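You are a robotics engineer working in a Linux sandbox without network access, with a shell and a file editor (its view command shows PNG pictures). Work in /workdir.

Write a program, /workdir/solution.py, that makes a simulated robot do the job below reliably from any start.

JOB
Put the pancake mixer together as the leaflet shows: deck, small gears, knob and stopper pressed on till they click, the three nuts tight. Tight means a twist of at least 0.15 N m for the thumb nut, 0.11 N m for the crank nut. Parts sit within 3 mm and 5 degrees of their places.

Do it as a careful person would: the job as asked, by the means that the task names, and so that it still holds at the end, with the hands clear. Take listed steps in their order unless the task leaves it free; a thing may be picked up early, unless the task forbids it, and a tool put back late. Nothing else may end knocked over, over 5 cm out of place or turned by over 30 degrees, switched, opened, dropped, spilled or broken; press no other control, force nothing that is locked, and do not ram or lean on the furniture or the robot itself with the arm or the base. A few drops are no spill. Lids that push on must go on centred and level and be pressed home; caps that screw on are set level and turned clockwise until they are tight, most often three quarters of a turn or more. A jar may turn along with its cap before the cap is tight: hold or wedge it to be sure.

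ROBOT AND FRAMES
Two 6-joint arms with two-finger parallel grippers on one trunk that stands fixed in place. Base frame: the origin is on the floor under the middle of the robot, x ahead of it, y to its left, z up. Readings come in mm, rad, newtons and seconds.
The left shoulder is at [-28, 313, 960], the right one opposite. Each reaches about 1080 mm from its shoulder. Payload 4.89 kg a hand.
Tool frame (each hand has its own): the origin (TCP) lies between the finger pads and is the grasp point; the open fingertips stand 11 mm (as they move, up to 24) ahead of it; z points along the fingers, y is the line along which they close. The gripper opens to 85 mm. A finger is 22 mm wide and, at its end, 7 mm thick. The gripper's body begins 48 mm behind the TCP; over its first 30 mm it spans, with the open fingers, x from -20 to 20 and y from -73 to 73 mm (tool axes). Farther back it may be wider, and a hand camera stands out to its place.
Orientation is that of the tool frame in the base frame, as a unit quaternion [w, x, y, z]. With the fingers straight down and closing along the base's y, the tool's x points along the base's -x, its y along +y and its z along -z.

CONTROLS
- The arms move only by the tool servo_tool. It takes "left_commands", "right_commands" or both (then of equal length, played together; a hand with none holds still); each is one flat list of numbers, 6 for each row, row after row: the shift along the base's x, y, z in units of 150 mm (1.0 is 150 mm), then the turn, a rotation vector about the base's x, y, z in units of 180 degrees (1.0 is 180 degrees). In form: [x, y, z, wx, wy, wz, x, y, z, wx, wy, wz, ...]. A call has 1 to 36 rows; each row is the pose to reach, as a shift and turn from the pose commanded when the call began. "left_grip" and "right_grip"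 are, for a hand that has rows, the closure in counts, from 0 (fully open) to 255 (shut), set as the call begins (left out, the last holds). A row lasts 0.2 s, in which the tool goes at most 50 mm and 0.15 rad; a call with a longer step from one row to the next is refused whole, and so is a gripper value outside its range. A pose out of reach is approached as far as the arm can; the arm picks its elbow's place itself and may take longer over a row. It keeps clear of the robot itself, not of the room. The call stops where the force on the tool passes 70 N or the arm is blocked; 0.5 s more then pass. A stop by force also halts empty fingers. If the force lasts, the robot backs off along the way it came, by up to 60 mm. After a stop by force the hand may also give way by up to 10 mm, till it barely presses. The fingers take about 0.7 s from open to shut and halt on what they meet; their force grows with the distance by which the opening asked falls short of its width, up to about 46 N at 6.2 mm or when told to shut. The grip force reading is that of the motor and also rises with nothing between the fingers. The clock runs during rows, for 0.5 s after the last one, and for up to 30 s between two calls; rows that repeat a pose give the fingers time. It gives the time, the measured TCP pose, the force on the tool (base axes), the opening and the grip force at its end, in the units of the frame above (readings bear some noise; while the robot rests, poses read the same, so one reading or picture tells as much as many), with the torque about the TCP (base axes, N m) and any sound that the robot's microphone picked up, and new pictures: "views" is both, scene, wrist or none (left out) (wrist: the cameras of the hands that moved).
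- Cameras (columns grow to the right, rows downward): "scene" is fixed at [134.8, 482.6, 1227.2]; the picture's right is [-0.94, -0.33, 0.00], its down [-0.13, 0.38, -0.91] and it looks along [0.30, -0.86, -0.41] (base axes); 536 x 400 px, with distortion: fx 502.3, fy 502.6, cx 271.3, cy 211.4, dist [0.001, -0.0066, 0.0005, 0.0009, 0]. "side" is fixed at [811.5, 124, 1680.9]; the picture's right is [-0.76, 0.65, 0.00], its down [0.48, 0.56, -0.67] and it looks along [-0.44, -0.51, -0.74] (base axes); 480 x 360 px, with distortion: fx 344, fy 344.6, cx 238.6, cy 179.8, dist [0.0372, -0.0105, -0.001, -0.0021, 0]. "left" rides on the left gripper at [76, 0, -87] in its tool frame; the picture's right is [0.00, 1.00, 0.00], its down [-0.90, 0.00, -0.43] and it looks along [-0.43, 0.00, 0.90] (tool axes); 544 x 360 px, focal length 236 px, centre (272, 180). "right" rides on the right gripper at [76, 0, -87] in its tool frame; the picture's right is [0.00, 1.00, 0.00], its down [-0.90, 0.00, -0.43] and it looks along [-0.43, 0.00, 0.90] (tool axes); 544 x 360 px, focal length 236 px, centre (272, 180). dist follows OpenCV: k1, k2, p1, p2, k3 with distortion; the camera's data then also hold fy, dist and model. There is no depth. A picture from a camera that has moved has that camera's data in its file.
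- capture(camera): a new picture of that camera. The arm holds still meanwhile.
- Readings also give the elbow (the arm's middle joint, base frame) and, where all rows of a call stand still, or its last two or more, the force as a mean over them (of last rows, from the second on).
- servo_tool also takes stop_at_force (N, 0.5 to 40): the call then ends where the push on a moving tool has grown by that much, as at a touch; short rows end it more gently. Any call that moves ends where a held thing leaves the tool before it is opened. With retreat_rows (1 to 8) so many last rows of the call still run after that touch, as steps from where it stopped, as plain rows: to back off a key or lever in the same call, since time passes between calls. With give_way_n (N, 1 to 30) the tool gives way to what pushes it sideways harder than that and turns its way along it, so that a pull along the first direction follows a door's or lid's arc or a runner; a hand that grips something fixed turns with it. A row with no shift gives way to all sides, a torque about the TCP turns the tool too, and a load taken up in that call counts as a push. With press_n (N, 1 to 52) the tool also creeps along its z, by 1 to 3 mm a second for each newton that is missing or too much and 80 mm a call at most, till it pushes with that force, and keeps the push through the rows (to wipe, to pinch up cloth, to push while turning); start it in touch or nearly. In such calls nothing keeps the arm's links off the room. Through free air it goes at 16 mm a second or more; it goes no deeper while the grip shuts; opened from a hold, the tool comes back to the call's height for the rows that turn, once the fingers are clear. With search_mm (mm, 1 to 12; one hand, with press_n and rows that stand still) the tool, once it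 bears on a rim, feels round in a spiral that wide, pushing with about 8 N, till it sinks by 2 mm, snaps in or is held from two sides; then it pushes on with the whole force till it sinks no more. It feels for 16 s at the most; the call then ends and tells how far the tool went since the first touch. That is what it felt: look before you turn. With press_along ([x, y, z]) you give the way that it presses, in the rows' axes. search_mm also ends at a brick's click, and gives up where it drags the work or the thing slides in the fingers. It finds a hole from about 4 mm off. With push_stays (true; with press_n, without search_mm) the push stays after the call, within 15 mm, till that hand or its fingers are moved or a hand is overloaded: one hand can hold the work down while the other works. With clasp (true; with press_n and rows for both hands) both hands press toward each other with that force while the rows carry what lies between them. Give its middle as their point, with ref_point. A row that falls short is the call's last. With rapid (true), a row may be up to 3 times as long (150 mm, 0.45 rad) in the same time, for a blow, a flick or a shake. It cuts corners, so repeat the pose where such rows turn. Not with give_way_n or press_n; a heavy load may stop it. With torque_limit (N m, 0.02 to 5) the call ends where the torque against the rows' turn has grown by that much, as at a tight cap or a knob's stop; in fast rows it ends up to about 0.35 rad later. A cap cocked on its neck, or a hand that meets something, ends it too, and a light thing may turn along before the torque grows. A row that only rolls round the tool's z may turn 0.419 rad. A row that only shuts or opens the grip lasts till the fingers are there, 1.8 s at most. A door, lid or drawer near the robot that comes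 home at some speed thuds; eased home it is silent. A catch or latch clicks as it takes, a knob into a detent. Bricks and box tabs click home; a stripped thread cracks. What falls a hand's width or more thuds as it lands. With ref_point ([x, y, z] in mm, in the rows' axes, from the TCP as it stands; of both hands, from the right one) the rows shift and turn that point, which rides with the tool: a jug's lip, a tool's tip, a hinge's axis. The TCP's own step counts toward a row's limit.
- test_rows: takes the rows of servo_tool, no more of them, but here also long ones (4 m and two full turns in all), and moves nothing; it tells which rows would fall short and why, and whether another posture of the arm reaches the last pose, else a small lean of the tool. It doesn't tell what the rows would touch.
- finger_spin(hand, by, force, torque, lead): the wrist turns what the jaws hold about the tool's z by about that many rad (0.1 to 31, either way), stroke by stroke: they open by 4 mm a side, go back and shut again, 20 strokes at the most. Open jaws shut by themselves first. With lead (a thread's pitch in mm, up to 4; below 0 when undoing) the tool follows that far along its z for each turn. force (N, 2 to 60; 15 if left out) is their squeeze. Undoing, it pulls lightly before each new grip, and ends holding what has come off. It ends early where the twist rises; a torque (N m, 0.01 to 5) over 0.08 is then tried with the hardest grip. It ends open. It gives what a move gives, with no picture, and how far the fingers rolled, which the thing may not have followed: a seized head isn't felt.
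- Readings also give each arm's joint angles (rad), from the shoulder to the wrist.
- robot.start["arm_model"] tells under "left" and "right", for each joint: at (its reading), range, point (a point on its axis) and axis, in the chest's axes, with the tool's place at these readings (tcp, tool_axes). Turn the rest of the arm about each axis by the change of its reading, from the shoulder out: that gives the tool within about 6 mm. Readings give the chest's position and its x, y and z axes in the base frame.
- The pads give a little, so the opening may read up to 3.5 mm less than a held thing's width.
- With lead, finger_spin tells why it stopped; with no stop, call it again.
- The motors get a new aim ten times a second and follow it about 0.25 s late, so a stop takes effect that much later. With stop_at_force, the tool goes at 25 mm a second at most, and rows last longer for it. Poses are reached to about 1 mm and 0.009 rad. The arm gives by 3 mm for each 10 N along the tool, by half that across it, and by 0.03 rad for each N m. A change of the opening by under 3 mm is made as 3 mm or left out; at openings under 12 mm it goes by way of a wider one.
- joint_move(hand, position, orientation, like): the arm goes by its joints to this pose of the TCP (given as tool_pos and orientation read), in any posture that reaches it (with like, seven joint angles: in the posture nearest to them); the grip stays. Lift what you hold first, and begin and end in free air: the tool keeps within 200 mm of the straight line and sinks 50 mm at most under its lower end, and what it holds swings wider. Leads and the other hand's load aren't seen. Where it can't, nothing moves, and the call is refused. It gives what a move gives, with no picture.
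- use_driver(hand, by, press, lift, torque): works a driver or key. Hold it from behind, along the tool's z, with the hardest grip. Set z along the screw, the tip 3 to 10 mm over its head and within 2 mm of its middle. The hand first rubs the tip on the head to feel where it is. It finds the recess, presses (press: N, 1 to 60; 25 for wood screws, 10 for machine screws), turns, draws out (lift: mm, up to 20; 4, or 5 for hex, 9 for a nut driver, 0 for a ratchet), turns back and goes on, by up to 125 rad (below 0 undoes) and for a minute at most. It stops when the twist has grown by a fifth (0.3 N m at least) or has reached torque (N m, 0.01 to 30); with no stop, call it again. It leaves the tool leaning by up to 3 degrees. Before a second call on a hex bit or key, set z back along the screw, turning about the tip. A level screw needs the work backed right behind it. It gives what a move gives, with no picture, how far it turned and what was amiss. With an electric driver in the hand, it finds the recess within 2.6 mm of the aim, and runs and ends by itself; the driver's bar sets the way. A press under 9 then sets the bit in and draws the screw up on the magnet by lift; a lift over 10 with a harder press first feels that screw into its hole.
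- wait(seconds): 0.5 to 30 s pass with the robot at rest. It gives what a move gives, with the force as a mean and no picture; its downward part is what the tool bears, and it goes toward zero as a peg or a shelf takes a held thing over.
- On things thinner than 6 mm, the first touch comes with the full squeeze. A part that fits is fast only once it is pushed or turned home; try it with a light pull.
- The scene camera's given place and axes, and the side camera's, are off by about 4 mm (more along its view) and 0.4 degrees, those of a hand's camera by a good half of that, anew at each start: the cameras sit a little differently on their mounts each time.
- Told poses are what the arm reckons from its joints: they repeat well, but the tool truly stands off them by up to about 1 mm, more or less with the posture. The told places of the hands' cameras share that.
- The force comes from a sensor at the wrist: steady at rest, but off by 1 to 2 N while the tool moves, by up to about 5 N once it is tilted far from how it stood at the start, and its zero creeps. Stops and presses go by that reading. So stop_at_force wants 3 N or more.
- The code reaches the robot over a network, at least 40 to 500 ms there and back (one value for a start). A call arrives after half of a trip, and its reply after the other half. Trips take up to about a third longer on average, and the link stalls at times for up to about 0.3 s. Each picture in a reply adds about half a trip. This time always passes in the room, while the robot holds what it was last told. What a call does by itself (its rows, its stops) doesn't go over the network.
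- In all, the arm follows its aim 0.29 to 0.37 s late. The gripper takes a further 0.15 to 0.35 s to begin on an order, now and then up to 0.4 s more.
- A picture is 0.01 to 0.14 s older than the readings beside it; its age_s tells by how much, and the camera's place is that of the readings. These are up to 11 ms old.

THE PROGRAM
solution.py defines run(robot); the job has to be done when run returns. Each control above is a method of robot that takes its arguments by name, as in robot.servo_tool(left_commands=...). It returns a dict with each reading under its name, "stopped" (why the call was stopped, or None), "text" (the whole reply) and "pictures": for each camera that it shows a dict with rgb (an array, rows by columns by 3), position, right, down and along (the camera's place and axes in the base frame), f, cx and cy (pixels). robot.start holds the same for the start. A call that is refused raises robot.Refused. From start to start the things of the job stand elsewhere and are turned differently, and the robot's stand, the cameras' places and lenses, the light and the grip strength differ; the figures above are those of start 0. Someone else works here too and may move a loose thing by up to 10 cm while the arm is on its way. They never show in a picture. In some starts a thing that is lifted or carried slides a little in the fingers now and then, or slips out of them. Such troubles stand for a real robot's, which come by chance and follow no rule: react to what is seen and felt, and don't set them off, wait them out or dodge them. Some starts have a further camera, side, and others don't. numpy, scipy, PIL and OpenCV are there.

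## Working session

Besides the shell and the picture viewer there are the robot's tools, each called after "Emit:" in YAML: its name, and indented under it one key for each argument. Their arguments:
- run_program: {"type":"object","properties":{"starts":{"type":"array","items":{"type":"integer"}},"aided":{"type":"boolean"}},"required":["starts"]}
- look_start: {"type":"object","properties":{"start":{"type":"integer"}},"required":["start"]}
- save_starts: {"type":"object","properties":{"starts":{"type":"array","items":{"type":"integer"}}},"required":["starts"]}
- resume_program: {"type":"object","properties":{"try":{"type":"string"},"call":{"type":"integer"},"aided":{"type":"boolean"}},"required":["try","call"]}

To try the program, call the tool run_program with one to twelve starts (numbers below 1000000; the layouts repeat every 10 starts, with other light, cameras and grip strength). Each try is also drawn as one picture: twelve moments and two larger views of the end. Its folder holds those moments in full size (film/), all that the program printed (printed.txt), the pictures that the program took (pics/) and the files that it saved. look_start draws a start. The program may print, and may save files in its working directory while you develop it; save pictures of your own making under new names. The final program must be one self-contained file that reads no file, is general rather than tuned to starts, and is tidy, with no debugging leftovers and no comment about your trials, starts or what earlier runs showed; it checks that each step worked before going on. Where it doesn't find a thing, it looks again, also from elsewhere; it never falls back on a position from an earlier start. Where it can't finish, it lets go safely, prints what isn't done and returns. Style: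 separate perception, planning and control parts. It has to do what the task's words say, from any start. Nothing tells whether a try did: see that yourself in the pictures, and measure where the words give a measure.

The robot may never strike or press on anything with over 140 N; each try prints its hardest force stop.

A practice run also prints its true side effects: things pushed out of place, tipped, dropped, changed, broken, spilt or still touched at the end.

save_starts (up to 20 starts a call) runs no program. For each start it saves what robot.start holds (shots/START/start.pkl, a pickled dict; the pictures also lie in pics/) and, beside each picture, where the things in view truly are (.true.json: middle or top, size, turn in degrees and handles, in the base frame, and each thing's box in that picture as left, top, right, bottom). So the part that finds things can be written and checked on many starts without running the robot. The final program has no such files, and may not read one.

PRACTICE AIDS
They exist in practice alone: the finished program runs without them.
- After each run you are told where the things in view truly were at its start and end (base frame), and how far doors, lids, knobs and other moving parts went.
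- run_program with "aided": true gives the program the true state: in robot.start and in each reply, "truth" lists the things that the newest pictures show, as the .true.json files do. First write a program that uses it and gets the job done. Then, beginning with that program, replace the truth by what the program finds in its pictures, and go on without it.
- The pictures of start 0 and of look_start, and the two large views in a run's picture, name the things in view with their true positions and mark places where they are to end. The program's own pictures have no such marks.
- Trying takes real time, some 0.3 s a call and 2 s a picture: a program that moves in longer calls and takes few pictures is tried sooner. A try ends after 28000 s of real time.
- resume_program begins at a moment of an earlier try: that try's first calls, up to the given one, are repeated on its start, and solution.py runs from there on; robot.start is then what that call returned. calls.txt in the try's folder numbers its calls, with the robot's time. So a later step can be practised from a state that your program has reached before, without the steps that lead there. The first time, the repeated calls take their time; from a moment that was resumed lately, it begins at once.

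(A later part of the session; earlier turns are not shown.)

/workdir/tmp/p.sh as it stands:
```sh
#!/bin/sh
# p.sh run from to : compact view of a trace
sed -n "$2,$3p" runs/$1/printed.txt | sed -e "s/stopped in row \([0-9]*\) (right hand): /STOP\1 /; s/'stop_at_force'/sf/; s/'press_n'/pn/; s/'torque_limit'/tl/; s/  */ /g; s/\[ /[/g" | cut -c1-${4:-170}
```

```bash
cd /workdir; tmp/p.sh 018_start31 155 323 175
```

```text
[1298 #485] ADVANCE crank arm (resume call 486)
[1317 #491] inspect True crank arm [508.5 -942.6 762.7] tilt 0.0 yaw -64.2 | true -0.5 -0.4 +0.3 tilt 0 yaw -64 merits [106.2]
[1317 #491] take crank arm band 0 pitch 0 off 0 depth 3.0 open 44 goal [444.8 -875.5 751.7] tilt 0
[1334 #496] take {} [497.8 -920.2 775.2] roll 0.06 F [-0.1 0.4 0.1] tq -0.010 op 29.7 
[1348 #503] put_down {sf: 5.0} [444.8 -874.9 775.5] roll 0.21 F [-0.2 0.6 1.1] tq 0.010 op 29.7 STOP10 the fo 
[1351 #505] ADVANCE crank arm (resume call 506)
[1370 #511] inspect True crank arm [450.9 -899. 762.8] tilt 0.0 yaw -75.3 | true +0.1 +0.0 +0.2 tilt 0 yaw -75 merits [106.]
[1370 #511] take crank arm band 0 pitch 0 off 0 depth 4.5 open 44 goal [467.8 -539.5 887.2] tilt 0
[1392 #517] take {} [444.4 -874.4 773.3] roll -2.93 F [0.3 0.7 0. ] tq -0.020 op 29.7 
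[1416 #526] lower_into {sf: 5.0} [468.4 -539.4 912.3] roll -0.02 F [0.2 0.8 1.4] tq 0.000 op 29.7 STOP12 the fo 
[1416 #526] at [0.2 0.4 0.7]
[1417 #527] lowered [0.2 0.4 0.7]
[1440 #535] assembly True 3 moved [-0.2, -0.4] 0.2 q 0.67 true +0.4 -0.0 +0.0 tilt 0 yaw 57
[1440 #535] on seat True crank arm [446.1 -525.5 900.9] tilt 4.6 yaw 146.9 | true -0.1 +0.5 +0.1 tilt 5 yaw 146 q 0.67 in deck [0.3 -0.4 51.5] 89.7
[1440 #535] CHECK crank arm True
The crank arm is in place.
[1440 #535] ADVANCE crank nut (resume call 536)
[1446 #536] inspect {} [485.4 -1125. 828. ] roll 2.69 F [-1.3 3.1 0.5] tq -0.020 op 85.1 STOP21 the fo 
[1449 #537] inspect {} [474. -1129.2 827.9] roll 1.88 F [0.9 1.9 -0.3] tq -0.010 op 83.3 STOP9 the for 
[1454 #538] inspect {} [462.3 -1145.5 832.2] roll -0.12 F [-0.5 1.9 1.4] tq -0.080 op 84.9 STOP18 the fo 
[1454 #538] inspect False crank nut [470.8 -1178.4 750.4] tilt 136.4 yaw 3.2 | true +102.2 +319.4 +2.6 tilt 30 yaw 160 merits [-100]
[1465 #544] locate {} [491.7 -1173.8 912. ] roll 0.01 F [-0.2 7.3 3.3] tq -0.340 op 85.6 STOP3 the for 
[1472 #545] inspect {} [506.2 -1175.8 895.2] roll 0.30 F [0.6 6.3 -2.8] tq -0.150 op 84.9 STOP5 the for 
[1474 #546] inspect {} [512.9 -1166. 867.7] roll -0.17 F [2.7 5.7 0.2] tq -0.170 op 85.1 STOP7 the for 
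[1476 #547] inspect {} [508.3 -1157.1 861.9] roll -0.38 F [0.6 3.5 1.9] tq -0.140 op 85.1 STOP5 the for 
[1476 #547] inspect False crank nut [530.2 -1191.3 757.3] tilt 59.2 yaw -2.7 | true +42.8 +332.3 -4.3 tilt 30 yaw 160 merits [-100]
[1478 #548] inspect {} [486.4 -1145. 856.7] roll -0.71 F [-1.5 8.4 0.8] tq -0.370 op 84.9 STOP5 the for 
[1480 #549] inspect {} [477.9 -1149.7 856.3] roll -0.48 F [-0.3 7.9 0.4] tq -0.360 op 84.9 STOP4 the for 
[1485 #550] inspect {} [459.7 -1147.7 839. ] roll 1.18 F [-0.9 5.1 1.5] tq 0.030 op 84.9 STOP17 the fo 
[1485 #550] inspect False crank nut [422.7 -1190.6 755.3] tilt 55.6 yaw 2.3 | true +150.3 +331.6 -2.3 tilt 30 yaw 160 merits [-100]
[1534 #565] inspect False crank nut [309.6 -219.4 760.3] tilt 102.1 yaw 154.2 | true +263.4 -639.6 -7.3 tilt 30 yaw 160 merits [16. 17.3 9. -100. ]
[1556 #571] inspect False crank nut [298.5 -293. 754.2] tilt 102.5 yaw 155.2 | true +274.5 -566.0 -1.2 tilt 30 yaw 160 merits [12. 7. 11.2 21.1]
[1581 #577] inspect False crank nut [312.4 -201.4 760.7] tilt 102.3 yaw 154.2 | true +260.6 -657.6 -7.7 tilt 30 yaw 160 merits [24.2 18. 16.8 14.5]
[1630 #591] inspect True crank nut [572.8 -858.8 753.4] tilt 30.4 yaw 0.1 | true +0.2 -0.2 -0.4 tilt 30 yaw 160 merits [71.3]
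[1630 #591] take crank nut band 0 pitch 15 off 0 depth 4.5 open 38 goal [488. -891.2 751.7] tilt 0
[1653 #597] take {} [579.1 -855.9 773.9] roll -0.30 F [0.9 0.1 -0.7] tq -0.010 op 23.9 
[1667 #604] put_down {sf: 5.0} [485.1 -886.5 778.3] roll -0.02 F [0.2 2. 0.7] tq -0.040 op 23.9 STOP10 the fo 
[1671 #606] ADVANCE crank nut (resume call 607)
[1689 #612] inspect True crank nut [487.7 -891.5 756.7] tilt 0.0 yaw 0.1 | true +0.3 -0.5 +0.3 tilt 0 yaw 132 merits [117.9]
[1689 #612] take crank nut band 0 pitch 0 off 0 depth 5.5 open 38 goal [467.6 -540. 900.5] tilt 0
[1706 #617] take {} [487.7 -891. 776.9] roll 0.00 F [-0.4 0.3 1.1] tq -0.020 op 23.9 
[1724 #625] lower_into {sf: 5.0} [466.5 -540.2 934.8] roll -0.03 F [-1.6 -1.2 -0.1] tq -0.040 op 23.9 STOP10 the fo 
[1724 #625] at [-0.7 -0.6 6.2]
[1724 #625] lowered [-0.7 -0.6 6.2]
[1732 #629] regrip {} [466.5 -540.1 935.1] roll -2.81 F [-2. -1.2 0. ] tq -0.050 op 23.7 
[1739 #631] screw {tl: 0.07, pn: 4} [466.8 -540.5 934. ] roll 2.79 F [-1.7 -2.7 3.6] tq -0.010 op 23.2 
[1748 #635] regrip {} [467.1 -540.2 933.7] roll -1.23 F [1.5 0.1 2.1] tq -0.030 op 24.4 
[1763 #642] screw {tl: 0.07} [466.6 -538.6 933. ] roll 1.55 F [-0.5 3.5 0.2] tq 0.010 op 23.2 STOP13 the to 
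[1771 #646] regrip {} [466.5 -538.9 933.2] roll -2.80 F [2.2 2.4 0.1] tq -0.020 op 23.9 
[1774 #648] screw {pn: 10} [466.5 -538.9 933.2] roll -2.69 F [-1.9 1.8 10.1] tq -0.010 op 23.9 
[1776 #649] screw {pn: 10} [466.3 -538.9 933.1] roll -2.57 F [-1.3 1.9 9.9] tq 0.000 op 23.9 
[1778 #650] screw {pn: 10} [466.2 -539. 933.1] roll -2.45 F [-1.9 1.4 10.5] tq -0.020 op 23.9 
[1780 #651] screw {pn: 10} [466.1 -539. 933.1] roll -2.33 F [-1.4 1.1 7.5] tq 0.000 op 23.9 
[1781 #652] screw {pn: 10} [466. -539. 933.1] roll -2.21 F [-2. 1.6 9.9] tq 0.000 op 23.9 
[1783 #653] screw {pn: 10} [466.2 -539.1 933. ] roll -2.09 F [-3.6 -1.5 9.7] tq -0.010 op 23.9 
[1785 #654] screw {pn: 10} [466.1 -539.1 933. ] roll -1.96 F [-1.5 1.6 9.7] tq -0.010 op 23.9 
[1786 #655] screw {pn: 10} [465.9 -539. 932.9] roll -1.84 F [1.6 -0.2 8.9] tq -0.010 op 23.9 
[1788 #656] screw {pn: 10} [465.8 -539. 932.9] roll -1.72 F [-2. 1.7 12.5] tq -0.010 op 23.9 
[1790 #657] screw {pn: 10} [465.7 -538.9 932.9] roll -1.61 F [-1.6 1.6 10.1] tq 0.010 op 23.9 
[1792 #658] screw {pn: 10} [465.7 -538.8 932.9] roll -1.49 F [-1.4 1.4 9.9] tq -0.010 op 23.9 
[1793 #659] screw {pn: 10} [465.6 -538.6 933.1] roll -1.36 F [-1.4 2.6 9.1] tq 0.000 op 23.9 
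[1795 #660] screw {pn: 10} [465.5 -538.5 933. ] roll -1.24 F [-2.2 1.4 9.5] tq 0.000 op 23.9 
[1797 #661] screw {pn: 10} [465.4 -538.4 933. ] roll -1.12 F [1.5 0.4 9.7] tq -0.010 op 23.9 
[1798 #662] screw {pn: 10} [465.4 -538.3 933. ] roll -1.00 F [-2. 1.9 9.7] tq -0.010 op 23.9 
[1800 #663] screw {pn: 10} [465.4 -538.2 933. ] roll -0.88 F [-1.9 1.3 10.2] tq 0.000 op 23.9 
[1802 #664] screw {pn: 10} [465.3 -538.1 933. ] roll -0.76 F [1.8 0.9 10.1] tq 0.000 op 23.9 
[1804 #665] screw {pn: 10} [465.2 -538.2 933. ] roll -0.64 F [-1.8 1.4 10.2] tq 0.000 op 23.9 
[1805 #666] screw {pn: 10} [465.2 -538.1 933. ] roll -0.52 F [1. 0.5 9.5] tq 0.000 op 23.9 
[1807 #667] screw {pn: 10} [465.3 -538. 933. ] roll -0.40 F [-1.1 1.4 9.9] tq -0.020 op 23.9 
[1809 #668] screw {pn: 10} [465.2 -537.8 932.9] roll -0.28 F [1.8 0.5 9.1] tq -0.010 op 23.9 
[1810 #669] screw {pn: 10} [465.4 -537.8 933. ] roll -0.16 F [-2.4 2. 12.3] tq 0.000 op 23.9 
[1812 #670] screw {pn: 10} [465.5 -537.7 933. ] roll -0.04 F [1.6 1. 9.2] tq -0.010 op 23.9 
[1814 #671] screw {pn: 10} [465.4 -537.4 932.8] roll 0.08 F [1.4 0.8 9. ] tq -0.010 op 23.9 
[1816 #672] screw {pn: 10} [465.5 -537.4 932.8] roll 0.20 F [-1. 1.2 10. ] tq 0.000 op 23.9 
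[1817 #673] screw {pn: 10} [465.5 -537.3 932.8] roll 0.32 F [1.4 0.9 9.4] tq 0.000 op 23.9 
[1819 #674] screw {pn: 10} [465.7 -537.3 932.8] roll 0.45 F [-1.6 1.6 9.6] tq 0.000 op 23.9 
[1821 #675] screw {pn: 10} [465.7 -537.2 932.8] roll 0.56 F [2.1 0.6 10.1] tq 0.000 op 23.9 
[1823 #676] screw {pn: 10} [465.9 -537.1 932.8] roll 0.69 F [1.4 0.5 8.9] tq 0.000 op 23.9 
[1824 #677] screw {pn: 10} [466.3 -537.3 933.1] roll 0.80 F [-1.2 1.6 9.6] tq 0.000 op 23.9 
[1826 #678] screw {pn: 10} [466.4 -537.3 933. ] roll 0.92 F [0.5 1.2 11.8] tq 0.000 op 23.9 
[1828 #679] screw {pn: 10} [466.6 -537.3 933. ] roll 1.05 F [0.9 0.9 9.1] tq 0.000 op 23.9 
[1830 #680] screw {pn: 10} [466.7 -537.3 933. ] roll 1.17 F [1.2 1. 9.5] tq 0.000 op 23.9 
[1831 #681] screw {pn: 10} [466.8 -537.3 933. ] roll 1.29 F [1.2 0.6 9.1] tq 0.000 op 23.9 
[1833 #682] screw {pn: 10} [466.8 -537.4 933. ] roll 1.40 F [1.2 1. 11.6] tq 0.000 op 23.9 
[1835 #683] screw {pn: 10} [466.6 -537.4 932.6] roll 1.52 F [1.8 0.5 9.1] tq -0.010 op 23.9 
[1836 #684] screw {pn: 10} [466.8 -537.5 932.6] roll 1.64 F [1.9 0.7 9.4] tq -0.010 op 23.9 
[1838 #685] screw {pn: 10} [466.8 -537.6 932.6] roll 1.76 F [2.1 0.4 9.1] tq -0.020 op 23.9 
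[1840 #686] screw {pn: 10} [466.8 -537.7 932.6] roll 1.88 F [1.8 -0.1 9.6] tq -0.010 op 23.9 
[1842 #687] screw {pn: 10} [467. -537.8 932.6] roll 2.00 F [-1.3 1.7 10.5] tq -0.020 op 23.9 
[1843 #688] screw {pn: 10} [467. -537.9 932.6] roll 2.13 F [0.8 -2.5 9.3] tq 0.000 op 23.9 
[1845 #689] screw {pn: 10} [467.3 -537.9 932.4] roll 2.24 F [-1.8 1.3 10.3] tq -0.010 op 23.9 
[1847 #690] screw {pn: 10} [467.3 -537.9 932.4] roll 2.37 F [0.4 -1.6 9.1] tq 0.010 op 23.9 
[1848 #691] screw {pn: 10} [467.2 -538.1 932.4] roll 2.49 F [1.8 0.1 9.8] tq 0.010 op 23.9 
[1850 #692] screw {pn: 10} [467.2 -538.1 932.4] roll 2.60 F [0.2 -2.4 9.7] tq -0.010 op 23.9 
[1852 #693] screw {pn: 10} [467.2 -538.3 932.4] roll 2.72 F [-1.6 1.4 10.7] tq 0.000 op 23.9 
[1854 #694] screw {pn: 10} [467.2 -538.4 932.4] roll 2.84 F [-0.3 -1.8 9.5] tq -0.010 op 23.9 
[1855 #695] screw {pn: 10} [467.2 -538.5 932.5] roll 2.96 F [-3.3 -0.8 12.5] tq 0.000 op 23.9 
[1857 #696] screw {pn: 10} [467. -538.7 932.4] roll 3.06 F [3.1 3.5 9.7] tq -0.010 op 23.7 
[1858 #697] screw {pn: 10} [466.6 -539.1 932.3] roll 3.06 F [3.2 5.7 10.1] tq -0.030 op 23.7 
[1860 #698] screw {pn: 10} [466. -540. 932.9] roll 3.06 F [4.2 6.4 10.3] tq -0.030 op 23.7 
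[1861 #699] screw {pn: 10} [465.5 -540.5 933.1] roll 3.06 F [6.8 6.7 12.1] tq -0.020 op 23.7 
[1862 #700] screw {pn: 10} [464.7 -541.4 933.4] roll 3.06 F [6.1 7.6 12.8] tq -0.020 op 23.7 
[1864 #701] screw {pn: 10} [463.5 -542.4 933.9] roll 3.05 F [5.8 8. 12.7] tq -0.020 op 23.7 
[1865 #702] screw {pn: 10} [463.3 -543.7 934.1] roll 3.05 F [6.1 8.4 12.6] tq -0.010 op 23.7 
[1866 #703] screw {pn: 10} [462.8 -544.6 934.5] roll 3.06 F [5.9 9. 14.5] tq -0.020 op 23.7 
[1868 #704] screw {pn: 10} [461.6 -545.2 934.5] roll 3.05 F [6.5 9.8 15.3] tq -0.020 op 23.7 
[1869 #705] screw {pn: 10} [461.3 -546.5 935.1] roll 3.05 F [6.6 9.1 14.6] tq -0.030 op 23.7 
[1870 #706] screw {pn: 10} [461. -547.7 935.4] roll 3.05 F [6.2 9.7 14.9] tq -0.040 op 23.7 
[1896 #715] assembly True 3 moved [-1.9, 1.2] -3.0 q 0.57 true +0.3 -0.3 +0.0 tilt 0 yaw 54
[1896 #715] on seat True crank nut [465.8 -538.6 912.6] tilt 1.4 yaw 24.1 | true +0.2 -0.4 -0.6 tilt 0 yaw -29 q 0.54 in deck [0.3 -0. 67.1] -30.0
[1896 #715] CHECK crank nut False
[1896 #715] ADVANCE crank nut (resume call 716)
[1896 #715] take crank nut band 0 pitch 0 off 0 depth 5.5 open 38 goal [465.9 -538.5 904.6] tilt 1
[1910 #720] take {} [465.6 -539.2 933.2] roll 0.25 F [0.2 0.8 0. ] tq -0.020 op 24.4 
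[1915 #723] lower_into {sf: 5.0} [465.7 -538.9 933.2] roll 0.26 F [-0.4 0.7 0.8] tq -0.030 op 24.4 STOP3 the for 
[1915 #723] at [0.1 0.1 4.1]
[1915 #723] lowered [0.1 0.1 4.1]
[1922 #727] regrip {} [465.8 -538.8 933.3] roll -2.80 F [-0.6 0.6 0.2] tq -0.030 op 23.9 
[1930 #729] screw {tl: 0.07, pn: 4} [465.8 -538.9 932.3] roll 2.80 F [-0.7 0.2 3. ] tq 0.000 op 23.9 
[1939 #733] regrip {} [465.5 -538.8 931.4] roll -1.23 F [-0.6 2.1 -0.1] tq -0.030 op 23.9 
[1954 #740] screw {tl: 0.07} [465.6 -538.8 930.1] roll 2.80 F [-0.1 0.6 -0.1] tq 0.000 op 23.9 
[1971 #746] screw {tl: 0.07} [465.8 -538.8 929.4] roll 2.79 F [0. 1.5 0.6] tq -0.010 op 23.7 
[1985 #752] screw {tl: 0.07} [465.8 -538.6 928.6] roll 2.10 F [-2.1 3.4 5.2] tq -0.110 op 23.2 STOP14 the to 
[1994 #756] regrip {} [465.7 -538.7 928.5] roll -2.81 F [-0.6 0.4 0.8] tq -0.040 op 23.9 
[1997 #758] screw {pn: 10} [466. -539.1 928.5] roll -2.70 F [-2.1 0.9 10.2] tq 0.520 op 23.9 
[2019 #767] assembly True 3 moved [-0.2, -0.0] 10.9 q 0.68 true +0.5 -0.3 +0.0 tilt 0 yaw 65
[2019 #767] on seat True crank nut [465.6 -538.4 909.3] tilt 1.6 yaw 35.1 | true +0.4 -0.6 -0.3 tilt 0 yaw 167 q 0.55 in deck [0.5 0.2 63.8] -30.0
[2019 #767] CHECK crank nut True
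The crank nut is in place.
[2019 #767] ADVANCE knob (resume call 768)
[2037 #773] assembly True 3 moved [0.0, 0.3] -0.2 q 0.56 true +0.5 -0.6 +0.0 tilt 0 yaw 65
[2037 #773] on seat True crank arm [442.4 -526.1 903.8] tilt 4.1 yaw 153.7 | true +2.6 +2.1 -1.8 tilt 2 yaw 146 q 0.31 in deck [1.8 0.7 52.7] 88.9
[2058 #779] inspect True knob [587.7 -905.7 752.6] tilt 78.7 yaw -2.5 | true +0.3 -0.3 -0.6 tilt 80 yaw -84 merits [101.9]
[2058 #779] take knob band 0 pitch 75 off -0 depth 7.0 open 40.5 goal [542.2 -895.3 762. ] tilt 79
[2081 #785] take {} [592.6 -906.1 769.7] roll -0.83 F [-0.2 1. 0.6] tq 0.000 op 26.0 
[2099 #792] put_down {sf: 5.0} [527.6 -907.9 778.9] roll 1.40 F [-0.5 1.1 0.5] tq -0.040 op 26.0 STOP10 the fo 
[2102 #794] ADVANCE knob (resume call 795)
[2120 #800] assembly True 3 moved [0.2, -0.1] -0.2 q 0.57 true +0.3 -0.5 +0.0 tilt 0 yaw 65
[2120 #800] on seat True crank arm [443.1 -525.4 903.9] tilt 3.5 yaw 153.2 | true +1.9 +1.4 -1.9 tilt 2 yaw 146 q 0.33 in deck [1.5 1.7 50.9] 88.5
[2140 #806] inspect True knob [531.7 -904.4 761.7] tilt 79.4 yaw -34.9 | true -0.7 -0.6 -0.7 tilt 80 yaw 141 merits [107.3]
[2140 #806] take knob band 0 pitch 30 off -4 depth 7.0 open 40.5 goal [536.2 -908.9 751.7] tilt 0
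[2154 #811] take {} [521.2 -914. 776.3] roll 0.98 F [-2.8 1.2 2.6] tq -0.400 op 26.0 
[2163 #815] SLID 1.5 knob [536.5 -910.1 807.8] tilt 0.5 yaw 89.6 | true -0.5 +0.1 +1.2 tilt 2 yaw -101
[2171 #818] put_down {sf: 5.0} [528.4 -898.1 780.9] roll -0.04 F [0.7 2.4 1.5] tq -0.140 op 26.0 STOP10 the fo 
[2174 #820] ADVANCE knob (resume call 821)
[2193 #826] assembly True 3 moved [-0.1, 0.1] -0.0 q 0.53 true +0.3 -0.6 +0.0 tilt 0 yaw 65
[2193 #826] on seat True crank arm [443.1 -525.3 904.3] tilt 6.1 yaw 153.0 | true +1.9 +1.3 -2.3 tilt 2 yaw 146 q 0.34 in deck [1.8 2.3 50.3] 88.4
[2213 #832] inspect True knob [535.6 -908.6 763.6] tilt 0.0 yaw 0.3 | true -0.6 -0.4 +0.4 tilt 0 yaw -100 merits [114.9]
[2213 #832] take knob band 0 pitch 0 off 0 depth 9.0 open 40.5 goal [416.5 -511.8 905.4] tilt 6
[2227 #837] take {} [535.6 -908.7 782.2] roll 0.04 F [0.3 1.5 -0.1] tq -0.010 op 26.0 
[2248 #846] lower_into {sf: 5.0} [419.9 -514.9 948.2] roll 0.10 F [0.5 0.7 1.2] tq 0.010 op 26.0 STOP7 the for 
[2248 #846] at [0.6 -0.4 9.5]
[2250 #847] press {pn: 15} [419.7 -514.8 947.7] roll 0.10 F [-1.7 2.1 14.2] tq 0.020 op 26.0 
[2252 #848] press {pn: 30} [420. -515.8 943.7] roll 0.10 F [-1.2 -2.8 26.3] tq 0.010 op 26.0 
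[2253 #849] lowered [1.1 -1.1 5.8]
[2275 #857] assembly True 3 moved [-0.4, -0.6] -0.2 q 0.64 true -0.2 +0.0 +0.0 tilt 0 yaw 65
[2275 #857] on seat True crank arm [443.3 -526.2 907.7] tilt 10.3 yaw 150.0 | true +1.7 +3.2 -5.7 tilt 2 yaw 142 q 0.34 in deck [1.6 2.5 52.5] 85.4
[2275 #857] on seat True knob [418.8 -515.6 917.7] tilt 3.0 yaw 18.2 | true +1.2 -0.4 +4.3 tilt 46 yaw -96 q 0.27 in deck [0.9 52.6 65.4] -46.4
[2275 #857] CHECK knob False
[2275 #857] ADVANCE knob (resume call 858)
[2291 #863] assembly True 3 moved [-0.3, -0.1] 0.3 q 0.54 true +0.1 +0.1 +0.0 tilt 0 yaw 65
[2291 #863] on seat True crank arm [443.2 -525.1 908.9] tilt 16.6 yaw 146.9 | true +1.8 +2.1 -6.9 tilt 2 yaw 142 q 0.29 in deck [2.7 4.4 51.9] 82.1
[2307 #869] inspect False knob [418.8 -515.6 917.7] tilt 3.0 yaw 18.2 | true +1.2 -0.4 +4.3 tilt 46 yaw -96 merits [-21.1 -28.1 7.4 -19.4]
Trying again: no knob was found.
[2419 #911] ADVANCE knob (resume call 912)
[2448 #917] assembly True 3 moved [0.5, 0.2] -0.4 q 0.57 true -0.4 -0.1 +0.0 tilt 0 yaw 65
[2448 #917] on seat True crank arm [444.1 -525. 907. ] tilt 20.0 yaw 144.3 | true +0.9 +2.0 -5.0 tilt 2 yaw 142 q 0.34 in deck [2.7 4.3 49.6] 79.8
Trying again: no knob was found.
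Giving up: the knob could not be fitted. Not done: knob
```

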